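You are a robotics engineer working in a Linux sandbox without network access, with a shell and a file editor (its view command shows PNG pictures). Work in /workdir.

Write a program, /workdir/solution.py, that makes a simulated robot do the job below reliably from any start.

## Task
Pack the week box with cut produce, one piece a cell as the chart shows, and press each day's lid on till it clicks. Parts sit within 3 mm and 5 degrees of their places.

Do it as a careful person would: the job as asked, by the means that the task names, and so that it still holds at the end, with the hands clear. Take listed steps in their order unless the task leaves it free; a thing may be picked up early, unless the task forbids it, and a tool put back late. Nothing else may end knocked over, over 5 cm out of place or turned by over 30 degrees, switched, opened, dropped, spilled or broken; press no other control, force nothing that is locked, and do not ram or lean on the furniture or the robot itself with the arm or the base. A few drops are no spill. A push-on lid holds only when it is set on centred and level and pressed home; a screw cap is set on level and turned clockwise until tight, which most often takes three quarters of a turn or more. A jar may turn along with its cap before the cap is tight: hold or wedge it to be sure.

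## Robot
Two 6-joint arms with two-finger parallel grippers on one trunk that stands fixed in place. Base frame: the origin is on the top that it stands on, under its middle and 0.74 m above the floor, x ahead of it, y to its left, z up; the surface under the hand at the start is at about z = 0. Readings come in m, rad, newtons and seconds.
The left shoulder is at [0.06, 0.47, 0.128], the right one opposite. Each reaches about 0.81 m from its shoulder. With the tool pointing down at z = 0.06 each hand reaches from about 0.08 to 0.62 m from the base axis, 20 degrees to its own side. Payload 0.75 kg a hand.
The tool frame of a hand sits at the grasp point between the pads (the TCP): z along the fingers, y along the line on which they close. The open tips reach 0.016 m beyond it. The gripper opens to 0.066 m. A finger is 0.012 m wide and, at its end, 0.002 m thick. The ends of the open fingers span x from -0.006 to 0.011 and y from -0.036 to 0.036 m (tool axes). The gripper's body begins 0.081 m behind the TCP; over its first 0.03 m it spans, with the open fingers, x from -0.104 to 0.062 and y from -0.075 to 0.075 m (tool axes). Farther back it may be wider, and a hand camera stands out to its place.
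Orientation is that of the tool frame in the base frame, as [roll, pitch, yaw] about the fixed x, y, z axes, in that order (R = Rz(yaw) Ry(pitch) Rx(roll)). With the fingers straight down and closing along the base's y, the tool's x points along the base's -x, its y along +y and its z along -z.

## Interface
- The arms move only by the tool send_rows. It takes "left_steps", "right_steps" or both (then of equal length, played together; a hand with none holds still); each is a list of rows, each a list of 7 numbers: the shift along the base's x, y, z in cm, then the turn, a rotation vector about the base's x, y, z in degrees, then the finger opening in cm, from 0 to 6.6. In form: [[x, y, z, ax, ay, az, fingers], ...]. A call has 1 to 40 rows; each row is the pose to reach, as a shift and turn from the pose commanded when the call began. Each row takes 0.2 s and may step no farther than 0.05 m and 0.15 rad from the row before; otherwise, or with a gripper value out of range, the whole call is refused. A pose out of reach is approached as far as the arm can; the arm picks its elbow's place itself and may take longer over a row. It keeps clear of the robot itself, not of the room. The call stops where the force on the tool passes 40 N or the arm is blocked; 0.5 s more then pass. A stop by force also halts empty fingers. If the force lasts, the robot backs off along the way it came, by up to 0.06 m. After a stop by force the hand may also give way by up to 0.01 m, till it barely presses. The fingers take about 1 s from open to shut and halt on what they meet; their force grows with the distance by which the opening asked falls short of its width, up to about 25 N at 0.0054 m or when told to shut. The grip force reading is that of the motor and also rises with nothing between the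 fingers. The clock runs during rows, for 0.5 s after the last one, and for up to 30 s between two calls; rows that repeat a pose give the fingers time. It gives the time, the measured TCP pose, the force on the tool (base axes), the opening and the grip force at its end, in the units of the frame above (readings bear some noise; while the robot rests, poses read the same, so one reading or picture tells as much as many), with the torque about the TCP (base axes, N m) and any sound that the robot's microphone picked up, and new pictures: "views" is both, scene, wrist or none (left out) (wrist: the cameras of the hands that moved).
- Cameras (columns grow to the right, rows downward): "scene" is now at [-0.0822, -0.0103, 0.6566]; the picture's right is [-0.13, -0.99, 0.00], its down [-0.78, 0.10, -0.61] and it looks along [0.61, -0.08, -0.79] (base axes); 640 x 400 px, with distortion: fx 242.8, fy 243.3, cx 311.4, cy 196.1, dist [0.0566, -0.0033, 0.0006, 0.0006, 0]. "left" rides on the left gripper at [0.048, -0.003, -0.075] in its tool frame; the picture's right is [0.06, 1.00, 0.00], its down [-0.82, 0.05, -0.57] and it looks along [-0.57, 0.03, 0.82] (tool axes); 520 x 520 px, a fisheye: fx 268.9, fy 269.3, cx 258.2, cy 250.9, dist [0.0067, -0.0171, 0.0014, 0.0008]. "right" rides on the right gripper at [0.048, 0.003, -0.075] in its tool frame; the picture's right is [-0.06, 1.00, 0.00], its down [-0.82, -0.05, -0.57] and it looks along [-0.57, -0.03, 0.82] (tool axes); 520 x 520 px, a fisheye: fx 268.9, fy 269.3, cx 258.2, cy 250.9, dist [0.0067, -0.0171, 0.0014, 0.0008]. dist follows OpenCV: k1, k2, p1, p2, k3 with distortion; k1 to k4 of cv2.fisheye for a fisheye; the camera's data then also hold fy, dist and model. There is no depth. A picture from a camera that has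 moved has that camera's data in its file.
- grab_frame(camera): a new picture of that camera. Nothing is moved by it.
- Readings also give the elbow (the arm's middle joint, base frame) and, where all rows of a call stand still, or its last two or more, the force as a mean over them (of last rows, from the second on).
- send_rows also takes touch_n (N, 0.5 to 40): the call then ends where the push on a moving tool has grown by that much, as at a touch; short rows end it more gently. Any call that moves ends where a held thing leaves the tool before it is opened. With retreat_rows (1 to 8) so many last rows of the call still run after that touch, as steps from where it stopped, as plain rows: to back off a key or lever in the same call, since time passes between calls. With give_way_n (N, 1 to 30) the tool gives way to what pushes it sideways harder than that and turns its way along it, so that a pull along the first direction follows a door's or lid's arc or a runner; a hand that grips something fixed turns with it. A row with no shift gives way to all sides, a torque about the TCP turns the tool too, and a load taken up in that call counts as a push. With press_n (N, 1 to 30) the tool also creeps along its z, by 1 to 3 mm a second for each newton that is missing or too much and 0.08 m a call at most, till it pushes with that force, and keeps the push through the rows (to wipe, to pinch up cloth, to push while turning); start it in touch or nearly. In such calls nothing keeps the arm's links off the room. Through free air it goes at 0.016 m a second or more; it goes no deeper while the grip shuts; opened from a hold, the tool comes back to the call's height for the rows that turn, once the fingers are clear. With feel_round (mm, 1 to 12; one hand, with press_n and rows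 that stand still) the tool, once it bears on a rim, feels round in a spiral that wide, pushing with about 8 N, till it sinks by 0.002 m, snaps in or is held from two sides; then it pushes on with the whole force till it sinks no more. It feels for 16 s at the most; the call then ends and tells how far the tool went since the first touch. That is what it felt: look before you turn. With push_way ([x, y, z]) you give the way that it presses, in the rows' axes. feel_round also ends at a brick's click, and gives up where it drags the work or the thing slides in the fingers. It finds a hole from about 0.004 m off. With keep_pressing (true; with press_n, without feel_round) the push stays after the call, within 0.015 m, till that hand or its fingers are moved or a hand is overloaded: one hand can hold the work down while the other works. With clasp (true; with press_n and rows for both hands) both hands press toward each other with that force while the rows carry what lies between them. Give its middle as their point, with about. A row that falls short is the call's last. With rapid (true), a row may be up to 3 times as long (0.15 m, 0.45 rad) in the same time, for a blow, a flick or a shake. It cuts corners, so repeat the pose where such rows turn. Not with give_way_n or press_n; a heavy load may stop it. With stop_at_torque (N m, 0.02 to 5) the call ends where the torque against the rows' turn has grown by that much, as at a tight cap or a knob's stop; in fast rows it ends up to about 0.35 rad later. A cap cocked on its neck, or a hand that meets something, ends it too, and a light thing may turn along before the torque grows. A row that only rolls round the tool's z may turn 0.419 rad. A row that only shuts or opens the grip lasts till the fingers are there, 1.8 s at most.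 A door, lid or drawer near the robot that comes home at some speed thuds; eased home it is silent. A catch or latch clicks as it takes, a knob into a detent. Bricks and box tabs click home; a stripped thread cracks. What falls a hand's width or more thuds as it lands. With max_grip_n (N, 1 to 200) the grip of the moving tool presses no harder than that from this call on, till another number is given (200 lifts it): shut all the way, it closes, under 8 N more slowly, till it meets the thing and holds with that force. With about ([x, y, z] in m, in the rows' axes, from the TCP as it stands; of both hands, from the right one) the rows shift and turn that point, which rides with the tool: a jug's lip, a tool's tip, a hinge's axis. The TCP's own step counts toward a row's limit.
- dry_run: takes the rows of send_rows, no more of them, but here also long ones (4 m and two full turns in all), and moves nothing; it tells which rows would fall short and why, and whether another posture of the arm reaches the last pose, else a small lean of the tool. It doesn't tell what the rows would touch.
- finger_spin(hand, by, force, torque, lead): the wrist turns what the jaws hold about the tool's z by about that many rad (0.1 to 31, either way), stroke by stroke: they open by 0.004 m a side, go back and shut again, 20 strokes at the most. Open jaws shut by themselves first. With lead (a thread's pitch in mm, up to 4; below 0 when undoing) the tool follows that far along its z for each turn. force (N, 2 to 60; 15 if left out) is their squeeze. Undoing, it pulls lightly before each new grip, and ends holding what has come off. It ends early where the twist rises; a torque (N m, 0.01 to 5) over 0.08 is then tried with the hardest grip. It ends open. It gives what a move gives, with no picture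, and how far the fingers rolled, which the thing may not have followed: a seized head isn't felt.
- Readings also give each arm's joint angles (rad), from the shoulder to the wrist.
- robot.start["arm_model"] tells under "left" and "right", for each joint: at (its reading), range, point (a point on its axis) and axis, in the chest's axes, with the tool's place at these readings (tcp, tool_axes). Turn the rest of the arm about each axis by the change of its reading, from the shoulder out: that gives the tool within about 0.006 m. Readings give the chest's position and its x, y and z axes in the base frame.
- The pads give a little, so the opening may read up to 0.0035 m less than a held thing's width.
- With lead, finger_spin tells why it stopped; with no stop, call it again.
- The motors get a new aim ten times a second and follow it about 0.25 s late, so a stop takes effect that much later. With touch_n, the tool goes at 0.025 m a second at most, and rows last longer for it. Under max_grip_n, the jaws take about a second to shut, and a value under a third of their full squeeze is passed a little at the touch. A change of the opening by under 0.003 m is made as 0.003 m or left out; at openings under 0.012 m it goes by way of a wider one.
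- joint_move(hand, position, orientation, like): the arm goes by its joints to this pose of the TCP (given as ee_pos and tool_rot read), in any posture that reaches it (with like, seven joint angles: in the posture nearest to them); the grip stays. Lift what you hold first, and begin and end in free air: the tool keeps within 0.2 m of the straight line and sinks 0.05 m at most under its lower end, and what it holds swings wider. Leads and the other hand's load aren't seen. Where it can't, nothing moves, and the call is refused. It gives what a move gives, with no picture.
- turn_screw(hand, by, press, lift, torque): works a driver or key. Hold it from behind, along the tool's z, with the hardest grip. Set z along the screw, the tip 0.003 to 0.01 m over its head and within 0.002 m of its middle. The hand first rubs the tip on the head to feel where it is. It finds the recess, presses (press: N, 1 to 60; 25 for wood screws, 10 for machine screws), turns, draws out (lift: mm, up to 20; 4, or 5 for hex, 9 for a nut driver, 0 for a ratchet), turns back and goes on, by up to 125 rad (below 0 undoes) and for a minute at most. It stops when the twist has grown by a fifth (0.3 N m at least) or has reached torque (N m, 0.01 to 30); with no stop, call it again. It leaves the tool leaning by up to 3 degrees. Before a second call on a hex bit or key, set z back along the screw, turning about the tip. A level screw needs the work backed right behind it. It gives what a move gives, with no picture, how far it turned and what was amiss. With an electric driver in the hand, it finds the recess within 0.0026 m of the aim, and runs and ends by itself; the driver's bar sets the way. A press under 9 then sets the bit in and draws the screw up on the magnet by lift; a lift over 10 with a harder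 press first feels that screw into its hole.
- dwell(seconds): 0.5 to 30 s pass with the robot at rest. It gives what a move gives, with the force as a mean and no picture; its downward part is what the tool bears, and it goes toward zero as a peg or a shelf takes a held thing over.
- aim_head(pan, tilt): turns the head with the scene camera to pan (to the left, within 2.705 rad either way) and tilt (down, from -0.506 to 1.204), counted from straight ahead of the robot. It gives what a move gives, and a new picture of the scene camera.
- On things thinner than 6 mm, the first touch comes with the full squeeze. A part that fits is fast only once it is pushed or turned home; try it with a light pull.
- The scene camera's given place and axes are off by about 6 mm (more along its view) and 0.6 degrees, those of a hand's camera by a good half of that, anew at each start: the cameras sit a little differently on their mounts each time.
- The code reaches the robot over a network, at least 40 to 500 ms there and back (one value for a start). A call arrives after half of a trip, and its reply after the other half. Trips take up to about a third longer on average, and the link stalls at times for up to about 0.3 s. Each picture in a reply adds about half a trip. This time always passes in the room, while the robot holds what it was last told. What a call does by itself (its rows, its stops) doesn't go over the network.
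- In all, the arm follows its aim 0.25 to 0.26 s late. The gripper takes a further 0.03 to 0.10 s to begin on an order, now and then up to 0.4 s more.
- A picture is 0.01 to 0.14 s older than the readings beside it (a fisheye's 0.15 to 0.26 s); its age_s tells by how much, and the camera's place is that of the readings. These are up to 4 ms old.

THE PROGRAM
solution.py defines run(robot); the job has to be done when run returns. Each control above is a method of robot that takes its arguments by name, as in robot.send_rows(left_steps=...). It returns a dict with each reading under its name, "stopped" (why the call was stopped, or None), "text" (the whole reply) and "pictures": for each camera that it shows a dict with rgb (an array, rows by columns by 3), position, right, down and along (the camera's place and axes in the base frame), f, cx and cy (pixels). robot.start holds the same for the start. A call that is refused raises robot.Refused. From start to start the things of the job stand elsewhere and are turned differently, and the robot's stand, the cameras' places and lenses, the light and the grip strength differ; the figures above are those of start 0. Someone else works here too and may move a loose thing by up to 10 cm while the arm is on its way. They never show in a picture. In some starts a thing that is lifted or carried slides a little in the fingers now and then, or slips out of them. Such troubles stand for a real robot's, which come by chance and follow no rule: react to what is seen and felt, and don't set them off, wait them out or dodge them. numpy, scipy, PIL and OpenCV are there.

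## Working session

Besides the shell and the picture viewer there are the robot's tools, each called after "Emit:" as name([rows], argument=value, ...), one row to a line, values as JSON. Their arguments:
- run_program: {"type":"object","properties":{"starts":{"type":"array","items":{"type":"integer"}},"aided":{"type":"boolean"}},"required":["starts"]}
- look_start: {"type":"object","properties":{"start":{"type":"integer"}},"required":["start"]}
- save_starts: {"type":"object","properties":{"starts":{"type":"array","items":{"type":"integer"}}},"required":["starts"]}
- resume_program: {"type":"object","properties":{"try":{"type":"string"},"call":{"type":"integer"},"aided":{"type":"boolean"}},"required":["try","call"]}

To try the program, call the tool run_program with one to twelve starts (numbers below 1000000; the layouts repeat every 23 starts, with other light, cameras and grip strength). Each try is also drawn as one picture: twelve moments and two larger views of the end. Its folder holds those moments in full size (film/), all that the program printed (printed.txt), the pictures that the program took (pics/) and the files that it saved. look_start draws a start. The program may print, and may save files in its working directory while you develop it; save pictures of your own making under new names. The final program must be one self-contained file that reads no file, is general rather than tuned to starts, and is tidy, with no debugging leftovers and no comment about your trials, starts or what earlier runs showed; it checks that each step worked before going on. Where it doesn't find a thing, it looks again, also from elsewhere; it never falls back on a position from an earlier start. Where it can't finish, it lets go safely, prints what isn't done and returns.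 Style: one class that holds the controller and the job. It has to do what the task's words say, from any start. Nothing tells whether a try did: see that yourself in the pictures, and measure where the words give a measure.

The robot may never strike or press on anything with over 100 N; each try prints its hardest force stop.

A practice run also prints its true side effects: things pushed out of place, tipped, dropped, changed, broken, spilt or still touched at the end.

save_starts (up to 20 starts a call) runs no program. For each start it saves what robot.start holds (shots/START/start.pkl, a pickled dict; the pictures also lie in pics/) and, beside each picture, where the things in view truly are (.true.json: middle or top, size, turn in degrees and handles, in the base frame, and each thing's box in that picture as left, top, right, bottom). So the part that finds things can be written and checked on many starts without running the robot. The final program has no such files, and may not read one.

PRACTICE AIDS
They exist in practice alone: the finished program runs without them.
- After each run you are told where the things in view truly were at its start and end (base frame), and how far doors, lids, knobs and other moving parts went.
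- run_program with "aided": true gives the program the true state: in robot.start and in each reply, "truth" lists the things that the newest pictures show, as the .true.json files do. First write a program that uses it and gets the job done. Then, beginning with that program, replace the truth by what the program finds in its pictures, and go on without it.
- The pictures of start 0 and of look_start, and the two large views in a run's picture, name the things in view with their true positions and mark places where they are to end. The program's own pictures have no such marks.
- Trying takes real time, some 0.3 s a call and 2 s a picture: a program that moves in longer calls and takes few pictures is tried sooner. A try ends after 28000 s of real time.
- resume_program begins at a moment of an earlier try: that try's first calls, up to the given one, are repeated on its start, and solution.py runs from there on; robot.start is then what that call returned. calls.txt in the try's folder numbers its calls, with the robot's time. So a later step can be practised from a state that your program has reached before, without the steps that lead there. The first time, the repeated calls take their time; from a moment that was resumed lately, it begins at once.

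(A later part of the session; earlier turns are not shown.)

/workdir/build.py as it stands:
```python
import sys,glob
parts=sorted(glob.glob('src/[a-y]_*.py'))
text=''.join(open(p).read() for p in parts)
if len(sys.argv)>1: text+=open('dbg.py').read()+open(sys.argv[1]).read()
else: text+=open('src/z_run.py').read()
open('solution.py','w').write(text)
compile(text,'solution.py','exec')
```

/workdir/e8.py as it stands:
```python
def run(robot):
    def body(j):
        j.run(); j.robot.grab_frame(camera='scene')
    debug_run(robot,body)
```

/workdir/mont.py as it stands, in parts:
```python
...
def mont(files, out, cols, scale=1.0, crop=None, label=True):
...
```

```bash
cd /workdir; cat src/g_pack.py src/h_lids.py src/z_run.py; cat dbg.py
```

```text
    # ------------------------------------------------------------ packing

    def pick(self, grasp):
        """Takes a piece and lifts it to the height at which it is carried."""
        hand, goal, piece = grasp.hand, grasp.goal, grasp.piece
        floor = piece.frame[2, 3]
        above = drawn_back(goal, floor + piece.shape.size[2] + 0.008)
        self.travel(hand, above, height=floor + LOOK_HEIGHT - 0.005, opening=grasp.opening)
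        self.settle(hand, above)
        self.forget(piece)
        self.failed.append(goal)
        if self.presence(hand, piece) < 0.33 * piece.score:
            raise Setback(f"the {piece.kind} isn't under the fingers")
        at_bottom = goal[2, 3] < floor + 0.001
        for again in range(2):
            self.lower(hand, goal, beyond=at_bottom * (0.004 + 0.002 * again))
            if at_bottom:
                self.move(hand, at_height(goal, self.where(hand)[2, 3] + 0.0005), free=False)
            if self.where(hand)[2, 3] > goal[2, 3] + 0.008:
                raise Setback(f"the fingers didn't get down round the {piece.kind}")
            self.set_fingers(hand, 0, rows=8, max_grip_n=PRODUCE_GRIP)
            width = self.width(hand)
            if 0.015 < width < grasp.opening - 0.002 and (grasp.width is None or abs(width - grasp.width) < 0.006):
                break
            self.set_fingers(hand, grasp.opening)
            if width < 0.005:
                self.dismiss(piece)
            if again or not at_bottom or width < 0.015:
                raise Setback(f"the grip on the {piece.kind} is {1000 * width:.0f} mm wide")
        grasp.held, grasp.hang = width, self.where(hand)[2, 3] - floor
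        self.arms[hand].load = apply(inverse(self.where(hand)) @ piece.frame, piece.shape.points * 1.15)
        self.rise(hand, max(CARRY_HEIGHT, floor + 0.03) + grasp.hang)
        self.check_load(grasp)
        self.failed.pop()

    def presence(self, hand, piece):
        return refine_piece([self.hand_view(hand)], piece).score

    def holds(self, grasp):
        return self.arms[grasp.hand].load is not None and self.width(grasp.hand) > grasp.held - 0.008

    def check_load(self, grasp):
        if not self.holds(grasp):
            raise Setback(f"the {grasp.piece.kind} has left the fingers")

    def put_in_cell(self, cell, grasp, inner):
        """Carries the piece along its row, over the cells that are full, and lets it down into its own."""
        hand, height = grasp.hand, CARRY_HEIGHT + grasp.hang
        way = [at_height(self.cell_frame(cell) @ inner, height)]
        if apply(inverse(self.box), self.where(hand)[:3, 3])[1] > BOX_OUTLINE[3] and cell[0] > 0:
            way.insert(0, self.within_reach(hand, at_height(self.cell_frame((0, cell[1])) @ inner, height)))
        self.travel(hand, *way, height=height)
        for _ in range(4):
            self.check_load(grasp)
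            seen = self.check_box(hand).shows_box
            goal = self.cell_frame(cell) @ inner
            if seen and distance(goal, self.where(hand)) < 0.008:
                break
            self.move(hand, at_height(goal, height) if seen else self.within_reach(hand, shifted(self.where(hand), z=0.03)))
        else:
            raise Setback("the box isn't seen under the hand")
        self.settle(hand, at_height(goal, height - 0.01))
        if self.lower(hand, goal) > 0.008:
            raise Setback(f"the {grasp.piece.kind} doesn't go into its cell")
        self.check_load(grasp)
        self.let_go(hand, self.width(hand) + 0.006)
        self.move(hand, at_height(goal, TRAVEL_HEIGHT), step=0.015)
        self.check_cell(hand, cell)

    def check_cell(self, hand, cell):
        """Counts a cell as packed once its piece is seen in it."""
        self.set_fingers(hand, FULL_OPENING, rows=4)
        if not self.shows_packed(self.check_box(hand), cell):
            middle = self.cell_frame(cell)[:3, 3]
            heading = self.bearing(hand, middle)[0]
            self.overlook(hand, middle + 0.03 * np.array([np.cos(heading), np.sin(heading), 0]), heading, 0.11)
            if not self.shows_packed(self.check_box(hand), cell):
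                raise Setback(f"the {self.chart[cell]} isn't seen in its cell")
        self.packed.add(cell)

    def put_down(self, grasp, spot):
        hand, piece, goal = grasp.hand, grasp.piece, at_height(spot, self.floor_at(spot[:3, 3]) + grasp.hang)
        self.travel(hand, at_height(goal, CARRY_HEIGHT + grasp.hang), height=CARRY_HEIGHT + grasp.hang)
        self.check_load(grasp)
        self.move(hand, shifted(goal, z=0.055))
        if self.lower(hand, goal, beyond=0.001) > 0.012:
            self.pieces = []        # what is known of the tray is wrong
            raise Setback(f"something lies where the {piece.kind} was to be set down")
        self.check_load(grasp)
        self.let_go(hand, grasp.opening)
        piece.frame = at_height(spot @ inverse(grasp.goal) @ piece.frame, self.floor_at(spot[:3, 3]))
        piece.is_examined = False
        self.pieces.append(piece)
        self.rise(hand)

    def next_plan(self, cell):
        """The plan for a cell. Pieces near the right arm go first, which clears the spots that both arms reach."""
        best = None
        for piece in sorted((each for each in self.pieces if each.kind == self.chart[cell]),
                            key=lambda each: self.bearing("right", each.frame[:3, 3])[1]):
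            plan = self.plan(cell, piece)
            if plan and (best is None or plan.cost < best.cost - 4):
                best = plan
            if best and best.cost < RELAY_COST + 4:
                break
        return best

    def advance(self, cell, plan):
        """Brings a piece one step nearer its cell."""
        hand, kind = plan.grasp.hand, plan.grasp.piece.kind
        seen = self.look_at_piece(plan.grasp)
        if seen is None or seen.kind != kind:
            raise Setback(f"the {kind} isn't where it was")
        plan = self.plan(cell, seen, [hand])
        if plan is None:
            raise Setback(f"the {hand} hand can't take the {kind} as it lies")
        self.pick(plan.grasp)
        try:
            if plan.spot is None:
                self.put_in_cell(cell, plan.grasp, plan.inner)
            else:
                self.put_down(plan.grasp, plan.spot)
        except Setback:
            self.lost_at = self.where(hand)[:3, 3]
            if self.holds(plan.grasp):
                self.rise(hand, CARRY_HEIGHT + plan.grasp.hang)
                self.put_down(plan.grasp, plan.grasp.goal)
            raise

    def pack_next(self):
        """Works on the first empty cell for which there is a plan."""
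        if len(self.missing()) > self.sought_in_vain or not self.pieces:
            self.search_pieces(thorough=not self.pieces)
        self.sought_in_vain = len(self.missing())
        for cell in self.chart:
            plan = cell not in self.packed and self.next_plan(cell)
            if plan:
                return self.advance(cell, plan)
        if self.pieces:
            kind = self.pieces[0].kind
            self.dismiss(self.pieces[0])
            raise Setback(f"neither hand can take the {kind} as it lies")

    # ------------------------------------------------------------ lids

    def seat(self, day):
        return self.box @ flat(0, day_y(day), 0, BOX_TOP - LID_PLUG)

    def note_lid(self, day, lid):
        self.lids[day] = lid
        self.right_edge = min(self.right_edge, lid[1, 3] - LID_OUTLINE[1] * abs(lid[1, 0]))

    def spot_lid(self, day, around, reach, turns):
        """Looks for a lid near this pose from where the right hand is. True if it was found."""
        lid = find_lid(self.hand_view("right"), day, around, reach, turns)
        if lid is None:
            self.lids.pop(day, None)
            self.lost_at = around[:3, 3]
        else:
            self.note_lid(day, lid)
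        return lid is not None

    def search_lid(self, day):
        for turned in rad([0, -50]):
            for centre in self.search_round((-0.1, 0.2, -0.32, 0.13)):
                self.overlook("right", centre, self.bearing("right", centre)[0] + turned, 0.2)
                self.check_box("right")
                if self.spot_lid(day, flat(*centre[:2], 0), 0.15, np.arange(0, 180, 6)):
                    return
        raise GiveUp(f"not found: {DAYS[day]}'s lid")

    def lid_grasp(self, day):
        """The right hand's best pose round a lid's handle: goal in the base frame, grip in that of the lid.

        Close to the arm's base there is only room to take the handle by its ends."""
        hand, lid, seat, ways = "right", self.lids[day], self.seat(day), []
        terrain = self.terrain(lid)
        for turned, heading, tilt in product((0, np.pi), rad([0, 90, -90]), TILTS):
            width, opening = (HANDLE_LENGTH, FULL_OPENING) if heading else (HANDLE_WIDTH, LID_OPENING)
            grip = hand_pose((0, 0, LID_PLATE + 0.001 + 0.006 * abs(tilt)), heading, tilt)
            goal = lid @ flat(0, 0, turned) @ grip
            cost = (self.strain(hand, goal, yaw_of(lid) + turned + heading, tilt, drawn_back(goal, LID_CARRY + 0.012))
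                    + self.strain(hand, seat @ grip, yaw_of(seat) + heading, tilt, shifted(seat, z=0.06) @ grip)
                    + self.crowding(terrain, goal, opening) + 3 * abs(heading)
                    + 0.3 * np.linalg.norm(difference(goal, self.where(hand))[:3]))
            ways.append(SimpleNamespace(day=day, goal=goal, grip=grip, heading=heading, width=width, opening=opening, cost=cost))
        best = min(ways, key=lambda way: way.cost)
        if best.cost > HOPELESS:
            self.lost_at = self.lids.pop(day)[:3, 3]
            raise Setback(f"{DAYS[day]}'s lid can't be taken as it lies")
        return best

    def take_lid(self, day):
        """Comes down on a lid's handle, looking on the way, and lifts the lid. Gives the grasp."""
        hand = "right"
        self.make_way_for(hand)
        if day not in self.lids:
            self.search_lid(day)
        for above, reach, turns in ((0.11, 0.1, np.arange(0, 180, 6)), (0.06, 0.012, [-4, 0, 4]), (0.027, 0.006, [0])):
            grasp = self.lid_grasp(day)
            goal = grasp.goal @ pose(position=[0, 0, -above])
            if above > 0.1 or np.linalg.norm(difference(goal, self.where(hand))[:3]) > 0.5:
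                self.travel(hand, self.within_reach(hand, goal), height=LID_CARRY + 0.012, opening=FULL_OPENING)
            else:
                self.move(hand, goal, opening=FULL_OPENING if above > 0.05 else grasp.opening)
            if not self.spot_lid(day, self.lids[day], reach, turns):
                raise Setback(f"{DAYS[day]}'s lid isn't where it was")
        grasp = self.lid_grasp(day)
        self.arms[hand].opening = grasp.opening
        self.settle(hand, grasp.goal @ pose(position=[0, 0, -0.025]))
        self.lost_at = self.lids.pop(day)[:3, 3]
        if self.lower(hand, grasp.goal) > 0.006:
            raise Setback(f"the fingers didn't get down round the handle of {DAYS[day]}'s lid")
        self.set_fingers(hand, 0, rows=8, max_grip_n=LID_GRIP)
        self.carry_lid(grasp, inverse(grasp.grip))
        self.rise(hand, max(LID_CARRY, self.lost_at[2] + 0.04) + grasp.grip[2, 3])
        return grasp

    def holds_lid(self, grasp):
        return self.arms["right"].load is not None and abs(self.width("right") - grasp.width) < 0.0045

    def carry_lid(self, grasp, held):
        """Notes the lid's pose in the hand's frame."""
        self.arms["right"].load = apply(held, plane_points((-0.099, 0.099, -0.033, 0.033), 0.066, LID_PLATE).reshape(-1, 3))
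        if not self.holds_lid(grasp):
            raise Setback("the lid isn't in the fingers")

    def aim_lid(self, grasp, follow):
        """Looks at the box and at the lid in the fingers. Gives the hand's pose that would seat the lid."""
        view = self.check_box("right", follow)
        hand_frame = view.frame @ inverse(view.mount)
        doubt = (0.08, 0.008, 0.04, 0.002, 0.008, 0.005) if grasp.heading else (0.008, 0.08, 0.02, 0.008, 0.002, 0.005)
        fits = [fit_lid(view, view.open_mask, hand_frame @ twist([0, pitch, 0, slid, 0, 0]) @ inverse(grasp.grip), doubt, (8, 5, 3, 2, 1.5))
                for pitch, slid in ((0, 0), (0, -0.012), (0, 0.012), (-0.2, 0), (0.2, 0))]
        lid, share = max(fits, key=lambda fit: fit[1])
        if share < 0.55:
            raise Setback(f"{DAYS[grasp.day]}'s lid isn't seen in the fingers")
        self.carry_lid(grasp, inverse(hand_frame) @ lid)
        return self.seat(grasp.day) @ inverse(lid) @ hand_frame, view.shows_box

    def set_lid_on(self, grasp, nudge):
        """Lowers the lid on to its column, centred and level."""
        hand = "right"
        for _ in range(4):
            goal, seen = self.aim_lid(grasp, follow=True)
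            if seen and distance(goal, self.where(hand)) < 0.012:
                break
            self.move(hand, self.within_reach(hand, shifted(goal, z=0.06 if seen else 0.1)))
        else:
            raise Setback("the box isn't seen under the lid")
        for height in (0.012, 0.008, 0.008):
            self.move(hand, shifted(goal, z=height), step=0.012)
            goal = shifted(self.aim_lid(grasp, follow=False)[0], *nudge)
            self.settle(hand, shifted(goal, z=0.009), within=0.001, tries=4)
            if not self.clicked:
                self.move(hand, goal, step=0.004, free=False)
            if self.clicked or distance(goal, self.where(hand)) < 0.0015:
                return

    def press_lid(self, grasp):
        """Carries the lid to its column and presses it on until it clicks."""
        hand, arm = "right", self.arms["right"]
        way = [self.within_reach(hand, at_height(self.seat(grasp.day), LID_CARRY + 0.015) @ grasp.grip)]
        if apply(inverse(self.box), self.where(hand)[:3, 3])[1] < BOX_OUTLINE[2] - 0.05:
            way.insert(0, self.box @ flat(0, BOX_OUTLINE[2] - 0.05, 0, LID_CARRY) @ grasp.grip)
        self.travel(hand, *way, height=LID_CARRY)
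        for nudge in LID_NUDGES:
            self.set_lid_on(grasp, nudge)
            for _ in range(8):
                if self.clicked or self.reading[hand + "_contact_force"][2] > LID_PUSH:
                    break
                self.send(hand, [shifted(arm.command, z=-depth) for depth in (0.002, 0.004, 0.005, 0.005)])
            self.move(hand, self.where(hand), free=False)
            if self.clicked:
                return
            self.move(hand, shifted(self.where(hand), z=0.05), step=0.012)
        raise Setback(f"{DAYS[grasp.day]}'s lid doesn't click")

    def close(self, day):
        hand = "right"
        if day in self.closed:
            return
        grasp = self.take_lid(day)
        self.clicked = False
        try:
            self.press_lid(grasp)
        except Setback:
            self.lost_at = self.where(hand)[:3, 3]
            if not self.clicked:
                if self.holds_lid(grasp):
                    self.travel(hand, shifted(grasp.goal, z=0.03), height=LID_CARRY + grasp.grip[2, 3])
                    self.lower(hand, grasp.goal)
                    self.lids[day] = grasp.goal @ inverse(grasp.grip)
                raise
        self.closed.add(day)
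        self.let_go(hand, grasp.opening)
        self.rise(hand, 0.14)
        self.set_fingers(hand, FULL_OPENING, rows=4)
        self.check_lid(day)

    def check_lid(self, day):
        """Looks whether a lid is on its seat. One that has clicked holds the box, and is never lifted again."""
        for turned in rad([0, -50]):
            if turned:
                self.overlook("right", self.seat(day)[:3, 3], self.bearing("right", self.seat(day)[:3, 3])[0] + turned, 0.17)
            view = self.check_box("right")
            lid, share = fit_lid(view, view.mask, self.seat(day), (0.01, 0.01, 0.03, 0.003, 0.003, 0.002), (5, 3, 2, 1.5))
            if share > 0.5 and distance(lid, self.seat(day)) < 0.003:
                return
        print(f"{DAYS[day]}'s lid has clicked, but isn't seen on its seat.")

    # ------------------------------------------------------------ the job

    def persist(self, tries, step, *arguments):
        """Does a step, and after a setback does it again."""
        for _ in range(tries):
            try:
                self.free_hands()
                return step(*arguments)
            except Setback as setback:
                print(f"Setback: {setback}.")
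        raise GiveUp(f"{tries} setbacks in a row")

    def prepare(self):
        head_view = self.find_things()
        self.calibrate("right")
        self.read_chart(head_view)
        self.calibrate("left")
        self.survey_tray()

    def pack(self):
        self.persist(3, self.prepare)
        for _ in range(4 * len(self.chart)):
            if self.packed != self.chart.keys():
                self.persist(12, self.pack_next)

    def close_full_days(self):
        for day in range(len(DAYS)):
            if all((day, row) in self.packed for row in range(len(ROWS))):
                self.persist(8, self.close, day)

    def run(self):
        for hand in HANDS:
            self.anchor(hand)
        for stage in (self.pack, self.close_full_days):
            try:
                stage()
            except GiveUp as reason:
                print(f"Giving up: {reason}.")
        try:
            self.free_hands()
            for hand in HANDS:
                self.park(hand)
        except Setback as setback:
            print(f"The hands aren't parked: {setback}.")
        undone = [f"{DAYS[day]}'s {ROWS[row]} cell" for day, row in np.ndindex(len(DAYS), len(ROWS)) if (day, row) not in self.packed]
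        undone += [f"{name}'s lid" for day, name in enumerate(DAYS) if day not in self.closed]
        print("Not done: " + ", ".join(undone) + "." if undone else "The box is packed and all its lids are on.")


def run(robot):
    WeekBoxJob(robot).run()


# ================= practice only
import pickle as _pickle, time as _time, traceback as _tb
class Recorder:
    def __init__(s, robot):
        s._r = robot; s.start = robot.start; s.Refused = robot.Refused; s.calls = [('start', {}, s._lean(robot.start))]; s.notes = []
        s.truth = robot.start.get('truth')
    def _lean(s, r):
        if not isinstance(r, dict): return r
        r = dict(r)
        if r.get('pictures'): r['pictures'] = {k: {a: b for a, b in p.items() if a != 'rgb'} for k, p in r['pictures'].items()}
        return r
    def __getattr__(s, name):
        f = getattr(s._r, name)
        def call(**kw):
            r = f(**kw); s.calls.append((name, kw, s._lean(r)))
            if isinstance(r, dict) and r.get('truth'): s.truth = r['truth']
            return r
        return call
    def note(s, tag, **kw): s.notes.append((len(s.calls) - 1, tag, kw))
    def dump(s): _pickle.dump((s.calls, s.notes), open('log.pkl', 'wb'))
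def true_box(t):
    b = [x for x in t or [] if x['name'] == 'week box']
    return flat(*b[0]['centre'][:2], rad(b[0]['yaw'] + 90)) @ flat(.0113, 0, 0) if b else None
class Logged(WeekBoxJob):
    def hand_view(self, hand):
        v = super().hand_view(hand); v.call = len(self.robot.calls) - 1
        self.robot.note('view', hand=hand, frame=v.frame, mount=v.mount, width=self.width(hand), where=self.where(hand), load=self.arms[hand].load, box=self.box, white=v.white)
        return v
    def keep_fit(self, view, fit):
        super().keep_fit(view, fit); view.fit = fit
        self.robot.note('fit', hand=view.hand, frame=view.frame, state=self.state.copy(), doubt=self.doubt.copy(), share=fit.share, in_view=fit.in_view, surprise=fit.surprise)
    def say(self, *a):
        self.robot.note('say', text=' '.join(str(x) for x in a))
    def true_near(self, kind, place):
        T = [t for t in self.robot.truth or [] if t['name'].startswith(kind)]
        return min(T, key=lambda t: np.linalg.norm(np.array(t['centre'][:2]) - place[:2])) if T else None
    def shape_no(self, p): return [i for i, s in enumerate(SHAPES) if s is p.shape][0]
    def snapshot(self):
        self.robot.note('state', pieces=[(self.shape_no(p), p.frame.copy(), p.score) for p in self.pieces], packed=set(self.packed), closed=set(self.closed), tray=self.tray, card=self.card, lids=dict(self.lids), chart=dict(self.chart), state=self.state.copy(), doubt=self.doubt.copy(), lost_at=self.lost_at, right_edge=self.right_edge, phantoms=list(self.phantoms), failed=list(self.failed), arms=_pickle.loads(_pickle.dumps(self.arms)))
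    def free_hands(self):
        super().free_hands(); self.snapshot()
    def vs_truth(self, seen):
        t = self.true_near(seen.kind, seen.frame[:3, 3])
        if t is None: return 'no truth'
        self.robot.note('vs', kind=seen.kind, shape=self.shape_no(seen), frame=seen.frame, score=seen.score, truth=t, box=self.box, tbox=true_box(self.robot.truth), examined=seen.is_examined)
        tb = true_box(self.robot.truth); c = np.array(t['centre'])
        return 'true %.0f t%d' % (1000 * np.linalg.norm(c[:2] - seen.frame[:2, 3]), t['tilt'])
    def look_at_piece(self, grasp):
        n = len(self.robot.calls); seen = super().look_at_piece(grasp); hand, piece = grasp.hand, grasp.piece
        if len(self.robot.calls) - n < 6 and seen: self.say('look', hand, piece.kind, '%s %.2f off %.0f' % ('' if seen.shape.usual else '*%d' % self.shape_no(seen), seen.score, 1000 * distance(seen.frame, piece.frame)), self.vs_truth(seen))
        return seen
    def anchor(self, hand):
        a = self.where(hand); n = len(self.robot.calls); super().anchor(hand); self.robot.note('anchor', hand=hand, moved=difference(self.where(hand), a), done=len(self.robot.calls) > n, force=self.reading[hand + '_contact_force'], stopped=self.reading.get('stopped'))
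    def examine(self, hand, piece):
        seen = super().examine(hand, piece)
        self.say('exam', piece.kind, '%d %.2f' % (self.shape_no(piece), piece.score), piece.frame[:3, 3].round(3), '>', seen and '%d %.2f z%.0f %s' % (self.shape_no(seen), seen.score, 1000 * seen.frame[2, 3], self.vs_truth(seen))); return seen
    def send(self, hand, commands, **o):
        ok = super().send(hand, commands, **o); a = self.arms[hand]
        self.robot.note('sent', hand=hand, command=a.command.copy(), adrift=not ok, guarded=bool(o), load=a.load is not None, bias=a.bias.copy(), slack=a.slack.copy(), commands=[c.copy() for c in commands[-4:]]); return ok
    def lower(self, hand, goal, beyond=0.0):
        left = super().lower(hand, goal, beyond); self.robot.note('lower', left=left, hand=hand); return left
    def presence(self, hand, piece):
        s = super().presence(hand, piece); self.say('presence %s %.2f' % (piece.kind, s)); return s
    def pick(self, grasp):
        self.say('pick', grasp.hand, grasp.piece.kind, grasp.goal[:3, 3].round(3), 'h%.0f t%.0f' % (np.degrees(wrap(yaw_of(grasp.goal) + np.pi)), np.degrees(grasp.tilt)), 'c%.1f' % grasp.cost)
        super().pick(grasp); self.say('held %.1f hang %.1f' % (grasp.held * 1000, grasp.hang * 1000))
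    def check_cell(self, hand, cell):
        self.say('cell', cell); super().check_cell(hand, cell); self.robot.note('cell', cell=cell, kind=self.chart[cell])
    def remember(self, found):
        before = list(self.pieces); super().remember(found)
        if self.packed or len(before) > 10: self.say('found', [(p.kind, self.shape_no(p), p.frame[:3, 3].round(3).tolist(), round(float(p.score), 2)) for p in self.pieces if not any(distance(p.frame, b.frame) < .01 for b in before)], 'missing', self.missing())
    def spot_lid(self, day, around, *a):
        ok = super().spot_lid(day, around, *a); self.say('spot', day, ok and (1000 * difference(self.lids[day], around)).round(0))
        if ok: self.robot.note('held', lid=self.lids[day])
        return ok
    def carry_lid(self, grasp, held):
        self.robot.note('held', lid=self.where('right') @ held); super().carry_lid(grasp, held)
    def aim_lid(self, grasp, follow):
        goal, seen = super().aim_lid(grasp, follow); self.say('aim', grasp.day, seen, (1000 * difference(goal, self.where('right'))).round(1), 'slid', (1000 * difference(grasp.grip @ inverse(goal) @ self.seat(grasp.day), np.eye(4))).round(0)); return goal, seen
    def persist(self, tries, step, *a):
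        def wrapped(*a):
            try: step(*a)
            except Setback as s: self.say('SETBACK', s); raise
        super().persist(tries, wrapped, *a)
def debug_run(robot, body, cls=Logged):
    np.set_printoptions(suppress=True, linewidth=200)
    R = Recorder(robot); j = cls(R)
    try: body(j)
    except Exception as e: print(_tb.format_exc()[-500:])
    finally: R.dump(); print(len(j.packed), len(j.closed), j.reading['time_s'], len(R.calls))
```

```bash
cd /workdir; cp -r src src_v3; python3 build.py e8.py; cat an.py; ls runs | tail -5
```

```text
from rp import *
for d in sorted(glob.glob('runs/'+sys.argv[1]+'*')):
    R=Run(d); A=[(c,n) for c,t,n in R.notes if t=='anchor']; S=[n['text'] for c,t,n in R.notes if t=='say']
    print(d[5:],'anchors',len(A),'refused',sum(not n['done'] for c,n in A),'moved',[float(round(1000*np.linalg.norm(n['moved'][3:]),1)) for c,n in A][-1:],'F',max(round(np.linalg.norm(n['force'])) for c,n in A),[n['stopped'] for c,n in A if n['stopped']])
    print('   picks',sum(s.startswith('pick') for s in S),'looks',sum(s.startswith('look') for s in S),'exams',sum(s.startswith('exam') for s in S))
    print('   '+' | '.join('%d %s'%(c,' '.join(n['text'].split())[:75]) for c,t,n in R.notes if t=='say' and n['text'].startswith(('exam','SETB','DROP')) and 'dropped' not in n['text']).replace('SETBACK','SB'))
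026_start61
026_start62
027_start53
027_start61
027_start62
```

Emit:
run_program(starts=[63,64,65,66,67,68], aided=true)

```text
start 63: the program ran to its end; ended at 1438 s after 618 calls; force stops 0; side effects: none; picture: runs/028_start63/film.png
truly, at the start (base frame, m): week box middle [0.342, -0.153, 0.03], turned -88.0 degrees; kale floret middle [0.486, 0.228, 0.023], turned -86.0 degrees; cucumber round middle [0.421, 0.229, 0.024], turned -69.0 degrees; apple wedge middle [0.229, 0.231, 0.018], turned -68.0 degrees; carrot stub middle [0.358, 0.228, 0.019], turned -90.0 degrees; apple wedge middle [0.229, 0.158, 0.018], turned -109.0 degrees; pineapple cube middle [0.295, 0.228, 0.025], turned -90.0 degrees; pineapple cube middle [0.294, 0.157, 0.025], turned -67.0 degrees; kale floret middle [0.486, 0.157, 0.023], turned -91.0 degrees; cucumber round middle [0.422, 0.157, 0.024], turned -104.0 degrees; apple wedge middle [0.23, 0.086, 0.018], turned -109.0 degrees; carrot stub middle [0.357, 0.157, 0.019], turned -111.0 degrees; kale floret middle [0.485, 0.083, 0.023], turned -108.0 degrees; cucumber round middle [0.42, 0.085, 0.024], turned -71.0 degrees; pineapple cube middle [0.291, 0.088, 0.025], turned -106.0 degrees; carrot stub middle [0.357, 0.087, 0.019], turned -70.0 degrees
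truly, at the end (base frame, m): week box middle [0.344, -0.152, 0.03], turned -88.0 degrees; kale floret middle [0.297, -0.219, 0.023], turned -135.0 degrees; cucumber round middle [0.417, -0.283, 0.024], turned -170.0 degrees; carrot stub middle [0.301, -0.284, 0.019], turned -179.0 degrees; pineapple cube middle [0.413, -0.151, 0.025], turned 88.0 degrees; cucumber round middle [0.292, -0.151, 0.024], turned 158.0 degrees; apple wedge middle [0.292, -0.013, 0.018], turned -23.0 degrees; pineapple cube middle [0.294, -0.087, 0.025], turned -179.0 degrees; carrot stub middle [0.415, -0.082, 0.019], turned -89.0 degrees; monday lid middle [0.351, -0.02, 0.069], turned -88.0 degrees; tuesday lid middle [0.353, -0.086, 0.069], turned 92.0 degrees; wednesday lid middle [0.355, -0.152, 0.069], turned -88.0 degrees; thursday lid middle [0.357, -0.218, 0.069], turned -88.0 degrees; friday lid middle [0.359, -0.284, 0.069], turned -88.0 degrees; wheat tier middle [0.304, 0.421, 0.021], turned -70.0 degrees; siphon cap middle [0.43, 0.375, 0.013], turned 90.0 degrees
The box is packed and all its lids are on.
15 5 1437.7 619

start 64: the program ran to its end; ended at 58 s after 29 calls; force stops 0; side effects: none; picture: runs/028_start64/film.png
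truly, at the start (base frame, m): week box middle [0.339, -0.142, 0.03], turned -90.0 degrees; kale floret middle [0.464, 0.254, 0.023], turned -81.0 degrees; cucumber round middle [0.399, 0.251, 0.024], turned -65.0 degrees; apple wedge middle [0.207, 0.238, 0.018], turned -64.0 degrees; carrot stub middle [0.336, 0.244, 0.019], turned -86.0 degrees; apple wedge middle [0.212, 0.165, 0.018], turned -104.0 degrees; pineapple cube middle [0.273, 0.24, 0.025], turned -86.0 degrees; pineapple cube middle [0.277, 0.169, 0.025], turned -62.0 degrees; kale floret middle [0.469, 0.183, 0.023], turned -87.0 degrees; cucumber round middle [0.405, 0.179, 0.024], turned -100.0 degrees; apple wedge middle [0.219, 0.094, 0.018], turned -105.0 degrees; carrot stub middle [0.34, 0.174, 0.019], turned -107.0 degrees; kale floret middle [0.473, 0.11, 0.023], turned -104.0 degrees; cucumber round middle [0.408, 0.106, 0.024], turned -66.0 degrees; pineapple cube middle [0.28, 0.1, 0.025], turned -101.0 degrees; carrot stub middle [0.345, 0.104, 0.019], turned -66.0 degrees
truly, at the end (base frame, m): week box middle [0.339, -0.142, 0.03], turned -90.0 degrees; kale floret middle [0.464, 0.254, 0.023], turned -81.0 degrees; cucumber round middle [0.399, 0.251, 0.024], turned -65.0 degrees; apple wedge middle [0.207, 0.238, 0.018], turned -64.0 degrees; carrot stub middle [0.336, 0.244, 0.019], turned -86.0 degrees; apple wedge middle [0.212, 0.165, 0.018], turned -104.0 degrees; pineapple cube middle [0.273, 0.24, 0.025], turned -86.0 degrees; pineapple cube middle [0.277, 0.169, 0.025], turned -62.0 degrees; kale floret middle [0.469, 0.183, 0.023], turned -87.0 degrees; cucumber round middle [0.405, 0.179, 0.024], turned -100.0 degrees; apple wedge middle [0.219, 0.094, 0.018],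 turned -105.0 degrees; carrot stub middle [0.34, 0.174, 0.019], turned -107.0 degrees; kale floret middle [0.473, 0.11, 0.023], turned -104.0 degrees; cucumber round middle [0.408, 0.106, 0.024], turned -66.0 degrees; pineapple cube middle [0.28, 0.1, 0.025], turned -101.0 degrees; carrot stub middle [0.345, 0.104, 0.019], turned -66.0 degrees
Giving up: the chart can't be read.
Not done: Monday's front cell, Monday's middle cell, Monday's back cell, Tuesday's front cell, Tuesday's middle cell, Tuesday's back cell, Wednesday's front cell, Wednesday's middle cell, Wednesday's back cell, Thursday's front cell, Thursday's middle cell, Thursday's back cell, Friday's front cell, Friday's middle cell, Friday's back cell, Monday's lid, Tuesday's lid, Wednesday's lid, Thursday's lid, Friday's lid.
0 0 57.4 30

start 65: the program ran to its end; ended at 1305 s after 589 calls; force stops 0; side effects: none; picture: runs/028_start65/film.png
truly, at the start (base frame, m): week box middle [0.26, -0.145, 0.03], turned -95.0 degrees; kale floret middle [0.458, 0.245, 0.023], turned -86.0 degrees; cucumber round middle [0.393, 0.246, 0.024], turned -70.0 degrees; apple wedge middle [0.201, 0.249, 0.018], turned -69.0 degrees; carrot stub middle [0.33, 0.245, 0.019], turned -90.0 degrees; apple wedge middle [0.2, 0.176, 0.018], turned -109.0 degrees; pineapple cube middle [0.267, 0.245, 0.025], turned -90.0 degrees; pineapple cube middle [0.265, 0.174, 0.025], turned -67.0 degrees; kale floret middle [0.457, 0.173, 0.023], turned -92.0 degrees; cucumber round middle [0.394, 0.174, 0.024], turned -104.0 degrees; apple wedge middle [0.202, 0.104, 0.018], turned -110.0 degrees; carrot stub middle [0.328, 0.174, 0.019], turned -112.0 degrees; kale floret middle [0.456, 0.1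, 0.023], turned -109.0 degrees; cucumber round middle [0.391, 0.102, 0.024], turned -71.0 degrees; pineapple cube middle [0.262, 0.106, 0.025], turned -106.0 degrees; carrot stub middle [0.328, 0.104, 0.019], turned -71.0 degrees
truly, at the end (base frame, m): week box middle [0.26, -0.145, 0.03], turned -95.0 degrees; kale floret middle [0.194, -0.196, 0.021], turned -139.0 degrees; cucumber round middle [0.322, -0.282, 0.024], turned -168.0 degrees; apple wedge middle [0.328, -0.211, 0.018], turned -153.0 degrees; carrot stub middle [0.197, -0.268, 0.019], turned -95.0 degrees; pineapple cube middle [0.328, -0.15, 0.025], turned -11.0 degrees; cucumber round middle [0.209, -0.14, 0.024], turned -119.0 degrees; apple wedge middle [0.225, -0.002, 0.018], turned -49.0 degrees; kale floret middle [0.35, -0.024, 0.023], turned -58.0 degrees; pineapple cube middle [0.216, -0.075, 0.025], turned 174.0 degrees; carrot stub middle [0.336, -0.085, 0.019], turned -94.0 degrees; monday lid middle [0.282, -0.014, 0.069], turned -95.0 degrees; tuesday lid middle [0.276, -0.08, 0.069], turned 85.0 degrees; wednesday lid middle [0.271, -0.146, 0.069], turned -95.0 degrees; thursday lid middle [0.265, -0.211, 0.069], turned -95.0 degrees; friday lid middle [0.259, -0.277, 0.069], turned -95.0 degrees
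Setback: stopped in row 9 (left hand): the held thing left the tool.
The box is packed and all its lids are on.
15 5 1305.1 590

start 66: the program ran to its end; ended at 20 s after 9 calls; force stops 0; side effects: none; picture: runs/028_start66/film.png
truly, at the start (base frame, m): week box middle [0.32, -0.158, 0.03], turned -96.0 degrees; kale floret middle [0.411, 0.256, 0.023], turned -83.0 degrees; cucumber round middle [0.345, 0.254, 0.024], turned -67.0 degrees; apple wedge middle [0.153, 0.248, 0.018], turned -66.0 degrees; carrot stub middle [0.282, 0.25, 0.019], turned -88.0 degrees; apple wedge middle [0.156, 0.175, 0.018], turned -106.0 degrees; pineapple cube middle [0.219, 0.247, 0.025], turned -88.0 degrees; pineapple cube middle [0.221, 0.176, 0.025], turned -64.0 degrees; kale floret middle [0.413, 0.185, 0.023], turned -89.0 degrees; cucumber round middle [0.349, 0.182, 0.024], turned -101.0 degrees; apple wedge middle [0.161, 0.104, 0.018], turned -107.0 degrees; carrot stub middle [0.284, 0.18, 0.019], turned -109.0 degrees; kale floret middle [0.415, 0.111, 0.023], turned -106.0 degrees; cucumber round middle [0.35, 0.11, 0.024], turned -68.0 degrees; pineapple cube middle [0.221, 0.108, 0.025], turned -103.0 degrees; carrot stub middle [0.287, 0.109, 0.019], turned -68.0 degrees
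truly, at the end (base frame, m): week box middle [0.32, -0.158, 0.03], turned -96.0 degrees; kale floret middle [0.411, 0.256, 0.023], turned -83.0 degrees; cucumber round middle [0.345, 0.254, 0.024], turned -67.0 degrees; apple wedge middle [0.153, 0.248, 0.018], turned -66.0 degrees; carrot stub middle [0.282, 0.25, 0.019], turned -88.0 degrees; apple wedge middle [0.156, 0.175, 0.018], turned -106.0 degrees; pineapple cube middle [0.219, 0.247, 0.025], turned -88.0 degrees; pineapple cube middle [0.221, 0.176, 0.025], turned -64.0 degrees; kale floret middle [0.413, 0.185, 0.023], turned -89.0 degrees; cucumber round middle [0.349, 0.182, 0.024], turned -101.0 degrees; apple wedge middle [0.161, 0.104, 0.018], turned -107.0 degrees; carrot stub middle [0.284, 0.18, 0.019], turned -109.0 degrees; kale floret middle [0.415, 0.111, 0.023], turned -106.0 degrees; cucumber round middle [0.35, 0.11, 0.024], turned -68.0 degrees; pineapple cube middle [0.221, 0.108, 0.025], turned -103.0 degrees; carrot stub middle [0.287, 0.109, 0.019], turned -68.0 degrees
Giving up: not found: tray.
Not done: Monday's front cell, Monday's middle cell, Monday's back cell, Tuesday's front cell, Tuesday's middle cell, Tuesday's back cell, Wednesday's front cell, Wednesday's middle cell, Wednesday's back cell, Thursday's front cell, Thursday's middle cell, Thursday's back cell, Friday's front cell, Friday's middle cell, Friday's back cell, Monday's lid, Tuesday's lid, Wednesday's lid, Thursday's lid, Friday's lid.
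0 0 19.2 10

start 67: the program ran to its end; ended at 1405 s after 583 calls; force stops 0; side effects: none; picture: runs/028_start67/film.png
truly, at the start (base frame, m): week box middle [0.314, -0.15, 0.03], turned -91.0 degrees; kale floret middle [0.499, 0.235, 0.023], turned -85.0 degrees; cucumber round middle [0.433, 0.235, 0.024], turned -68.0 degrees; apple wedge middle [0.241, 0.234, 0.018], turned -67.0 degrees; carrot stub middle [0.37, 0.233, 0.019], turned -89.0 degrees; apple wedge middle [0.242, 0.161, 0.018], turned -108.0 degrees; pineapple cube middle [0.307, 0.232, 0.025], turned -89.0 degrees; pineapple cube middle [0.307, 0.161, 0.025], turned -66.0 degrees; kale floret middle [0.499, 0.164, 0.023], turned -91.0 degrees; cucumber round middle [0.435, 0.163, 0.024], turned -103.0 degrees; apple wedge middle [0.245, 0.09, 0.018], turned -108.0 degrees; carrot stub middle [0.37, 0.162, 0.019], turned -111.0 degrees; kale floret middle [0.499, 0.09, 0.023], turned -107.0 degrees; cucumber round middle [0.434, 0.091, 0.024], turned -70.0 degrees; pineapple cube middle [0.305, 0.092, 0.025], turned -105.0 degrees; carrot stub middle [0.371, 0.092, 0.019], turned -70.0 degrees
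truly, at the end (base frame, m): week box middle [0.314, -0.15, 0.03], turned -91.0 degrees; kale floret middle [0.266, -0.211, 0.023], turned -141.0 degrees; cucumber round middle [0.383, -0.286, 0.024], turned -157.0 degrees; carrot stub middle [0.262, -0.281, 0.026], turned 19.0 degrees; pineapple cube middle [0.387, -0.15, 0.025], turned 177.0 degrees; cucumber round middle [0.264, -0.148, 0.024], turned 176.0 degrees; apple wedge middle [0.271, -0.011, 0.018], turned -44.0 degrees; kale floret middle [0.391, -0.022, 0.023], turned -49.0 degrees; pineapple cube middle [0.266, -0.082, 0.025], turned 178.0 degrees; carrot stub middle [0.386, -0.084, 0.019], turned -91.0 degrees; monday lid middle [0.328, -0.019, 0.069], turned -91.0 degrees; tuesday lid middle [0.327, -0.085, 0.069], turned 89.0 degrees; wednesday lid middle [0.325, -0.151, 0.069], turned -91.0 degrees; thursday lid middle [0.324, -0.217, 0.069], turned -91.0 degrees; friday lid middle [0.322, -0.283, 0.069], turned -91.0 degrees; wheat tier middle [0.304, 0.421, 0.021], turned -70.0 degrees
Setback: the kale isn't under the fingers.
Setback: stopped in row 9 (left hand): the held thing left the tool.
The box is packed and all its lids are on.
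15 5 1405.0 584

start 68: the program ran to its end; ended at 1376 s after 633 calls; force stops 0; side effects: none; picture: runs/028_start68/film.png
truly, at the start (base frame, m): week box middle [0.308, -0.143, 0.03], turned -79.0 degrees; kale floret middle [0.499, 0.26, 0.023], turned -85.0 degrees; cucumber round middle [0.434, 0.26, 0.024], turned -68.0 degrees; apple wedge middle [0.242, 0.259, 0.018], turned -67.0 degrees; carrot stub middle [0.371, 0.257, 0.019], turned -89.0 degrees; apple wedge middle [0.243, 0.186, 0.018], turned -108.0 degrees; pineapple cube middle [0.308, 0.257, 0.025], turned -89.0 degrees; pineapple cube middle [0.308, 0.186, 0.025], turned -66.0 degrees; kale floret middle [0.5, 0.189, 0.023], turned -91.0 degrees; cucumber round middle [0.436, 0.188, 0.024], turned -103.0 degrees; apple wedge middle [0.245, 0.114, 0.018], turned -108.0 degrees; carrot stub middle [0.371, 0.187, 0.019], turned -111.0 degrees; kale floret middle [0.499, 0.115, 0.023], turned -107.0 degrees; cucumber round middle [0.435, 0.115, 0.024], turned -70.0 degrees; pineapple cube middle [0.306, 0.117, 0.025], turned -105.0 degrees; carrot stub middle [0.372, 0.117, 0.019], turned -70.0 degrees
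truly, at the end (base frame, m): week box middle [0.309, -0.144, 0.03], turned -79.0 degrees; cucumber round middle [0.405, -0.261, 0.024], turned -132.0 degrees; carrot stub middle [0.285, -0.284, 0.019], turned -169.0 degrees; pineapple cube middle [0.378, -0.131, 0.025], turned 98.0 degrees; cucumber round middle [0.258, -0.154, 0.024], turned 177.0 degrees; kale floret middle [0.355, -0.004, 0.023], turned -88.0 degrees; pineapple cube middle [0.251, -0.083, 0.025], turned -179.0 degrees; carrot stub middle [0.366, -0.066, 0.019], turned -80.0 degrees; monday lid middle [0.294, -0.012, 0.069], turned -79.0 degrees; tuesday lid middle [0.307, -0.077, 0.069], turned 101.0 degrees; wednesday lid middle [0.319, -0.142, 0.069], turned -79.0 degrees; thursday lid middle [0.332, -0.207, 0.069], turned -79.0 degrees; friday lid middle [0.345, -0.271, 0.069], turned -79.0 degrees; wheat tier middle [0.304, 0.421, 0.021], turned -70.0 degrees; siphon cap middle [0.43, 0.375, 0.013], turned 90.0 degrees; drip dish middle [0.304, 0.6, 0.02], turned -90.0 degrees
Setback: stopped in row 6 (left hand): the held thing left the tool.
Setback: Thursday's lid isn't where it was.
Setback: the fingers didn't get down round the handle of Friday's lid.
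The box is packed and all its lids are on.
15 5 1376.0 634
```

```bash
cd /workdir; ls runs/028_start64/pics runs/028_start66/pics; cat rp.py; cat mont.py; python3 ck.py 028
```

```text
runs/028_start64/pics:
000_left.json
000_left.png
000_right.json
000_right.png
000_scene.json
000_scene.png
006_scene.json
006_scene.png
009_right.json
009_right.png
011_right.json
011_right.png
014_right.json
014_right.png
016_right.json
016_right.png
019_right.json
019_right.png
021_right.json
021_right.png
024_right.json
024_right.png
026_right.json
026_right.png
029_right.json
029_right.png
031_right.json
031_right.png
034_right.json
034_right.png
036_scene.json
036_scene.png

runs/028_start66/pics:
000_left.json
000_left.png
000_right.json
000_right.png
000_scene.json
000_scene.png
006_scene.json
006_scene.png
007_scene.json
007_scene.png
008_scene.json
008_scene.png
009_scene.json
009_scene.png
010_scene.json
010_scene.png
import pickle, glob, sys, os, numpy as np, cv2, time, json
from mont import mont
np.set_printoptions(suppress=True,linewidth=200,precision=4)
def source(): return ''.join(open(p).read() for p in sorted(glob.glob('/workdir/src/[a-y]_*.py')))
exec(source()); exec(open('/workdir/dbg.py').read())
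class Run:
    def __init__(s,d):
        s.d=d if os.path.isdir(d) else sorted(glob.glob('/workdir/runs/'+d+'*'))[0]; s.calls,s.notes=pickle.load(open(s.d+'/log.pkl','rb'))
        nums=sorted({int(os.path.basename(f).split('_')[0]) for f in glob.glob(s.d+'/pics/*.png')}); ks=[k for k,c in enumerate(s.calls) if isinstance(c[2],dict) and c[2].get('pictures')]
        if len(nums)!=len(ks): print('picture count',len(nums),len(ks))
        s.num=dict(zip(ks,nums))
    def reply(s,k):
        r=dict(s.calls[k][2])
        if r.get('pictures'):
            r['pictures']={c:dict(p,rgb=cv2.imread(f'{s.d}/pics/{s.num[k]:03d}_{c}.png')[...,::-1].copy()) for c,p in r['pictures'].items()}
        return r
    def reading(s,k):
        while 'time_s' not in s.calls[k][2]: k-=1
        return s.calls[k][2]
    def note(s,k,tag):
        n=[n for c,t,n in s.notes if c==k and t==tag]; return n[-1] if n else None
    def views(s): return [c for c,t,n in s.notes if t=='view']
    def job(s,k=0,cls=None):
        """a job object as it stood at call k"""
        R=SimpleNamespace(start=s.reply(0),calls=[],note=lambda *a,**k:None); j=(cls or WeekBoxJob)(R); s.seek(j,k)
        f=[n for c,t,n in s.notes if c<k and t=='fit']
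        if f: j.state=f[-1]['state'].copy(); j.doubt=f[-1]['doubt'].copy() if 'doubt' in f[-1] else j.doubt
        return j
    def seek(s,j,k):
        j.reading=s.reading(k); j.robot.grab_frame=lambda camera: s.reply(k)
    def view(s,k):
        n=s.note(k,'view'); j=s.job(k); j.arms[n['hand']].load=n['load']; v=j.hand_view(n['hand']); v.frame=(s.note(k,'fit') or n)['frame']; v.mount=n['mount']; v.call=k; v.white=n.get('white',v.white); return v
    def truth(s,k):
        return s.calls[k][2].get('truth')
def draw(v,items,scale=2,mask=False):
    im=v.rgb[...,::-1].copy()
    if mask: im=(im*(0.5+0.5*v.mask[...,None])).astype(np.uint8)
    im=cv2.resize(im,None,fx=scale,fy=scale,interpolation=cv2.INTER_CUBIC)
    for P,col in items:
        for p in project(v,np.asarray(P).reshape(-1,3)):
            cv2.circle(im,(int((p[0]+.5)*scale*8-4),int((p[1]+.5)*scale*8-4)),6,col,-1,cv2.LINE_AA,3)
    return im
import sys, cv2, numpy as np
def mont(files, out, cols, scale=1.0, crop=None, label=True):
    ims=[]
    for f in files:
        im=cv2.imread(f) if isinstance(f,str) else f
        if crop: im=im[crop[1]:crop[3],crop[0]:crop[2]]
        im=cv2.resize(im,None,fx=scale,fy=scale,interpolation=cv2.INTER_CUBIC if scale>1 else cv2.INTER_AREA)
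        if label and isinstance(f,str): cv2.putText(im,f[-28:],(2,12),0,0.4,(0,255,255),1)
        ims.append(im)
    h=max(i.shape[0] for i in ims); w=max(i.shape[1] for i in ims)
    rows=(len(ims)+cols-1)//cols
    M=np.zeros((rows*h,cols*w,3),np.uint8)
    for k,i in enumerate(ims):
        M[(k//cols)*h:(k//cols)*h+i.shape[0],(k%cols)*w:(k%cols)*w+i.shape[1]]=i
    cv2.imwrite(out,M)
028_start63 t1438 calls 619 picks 25 minpres [0.58, 0.61] bad [] high [((2, 1), ('kale', 0.054))] lids 5 [] snaps 5
028_start64 t57 calls 30 picks 0 minpres [] bad [((0, 0), None), ((0, 1), None), ((0, 2), None), ((1, 0), None), ((1, 1), None), ((1, 2), None), ((2, 0), None), ((2, 1), None), ((2, 2), None), ((3, 0), None), ((3, 1), None), ((3, 2), None), ((4, 0), None), ((4, 1), None), ((4, 2), None)] high [] lids 0 [] snaps 0
028_start65 t1305 calls 590 picks 24 minpres [0.53, 0.61] bad [] high [((2, 1), ('kale', 0.054)), ((3, 0), ('kale', 0.054))] lids 5 [] snaps 5
      200 stopped in row 9 (left hand): the held thing left the tool
028_start66 t19 calls 10 picks 0 minpres [] bad [((0, 0), None), ((0, 1), None), ((0, 2), None), ((1, 0), None), ((1, 1), None), ((1, 2), None), ((2, 0), None), ((2, 1), None), ((2, 2), None), ((3, 0), None), ((3, 1), None), ((3, 2), None), ((4, 0), None), ((4, 1), None), ((4, 2), None)] high [] lids 0 [] snaps 0
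028_start67 t1405 calls 584 picks 27 minpres [0.0, 0.57] bad [] high [((2, 1), ('kale', 0.054))] lids 5 [] snaps 5
      261 the kale isn't under the fingers
      361 stopped in row 9 (left hand): the held thing left the tool
028_start68 t1376 calls 634 picks 25 minpres [0.37, 0.6] bad [] high [((0, 0), ('apple', 0.053)), ((2, 1), ('kale', 0.054)), ((3, 0), ('kale', 0.054))] lids 5 [] snaps 5
      95 stopped in row 6 (left hand): the held thing left the tool
      565 Thursday's lid isn't where it was
      603 the fingers didn't get down round the handle of Friday's lid
```

```bash
cd /workdir; python3 -c "
from mont import mont
mont(['runs/028_start64/pics/006_scene.png','runs/028_start66/pics/006_scene.png','runs/028_start64/pics/024_right.png','runs/028_start64/pics/031_right.png'],'v/a.png',2,1.0)"
```

```text
(no output)
```

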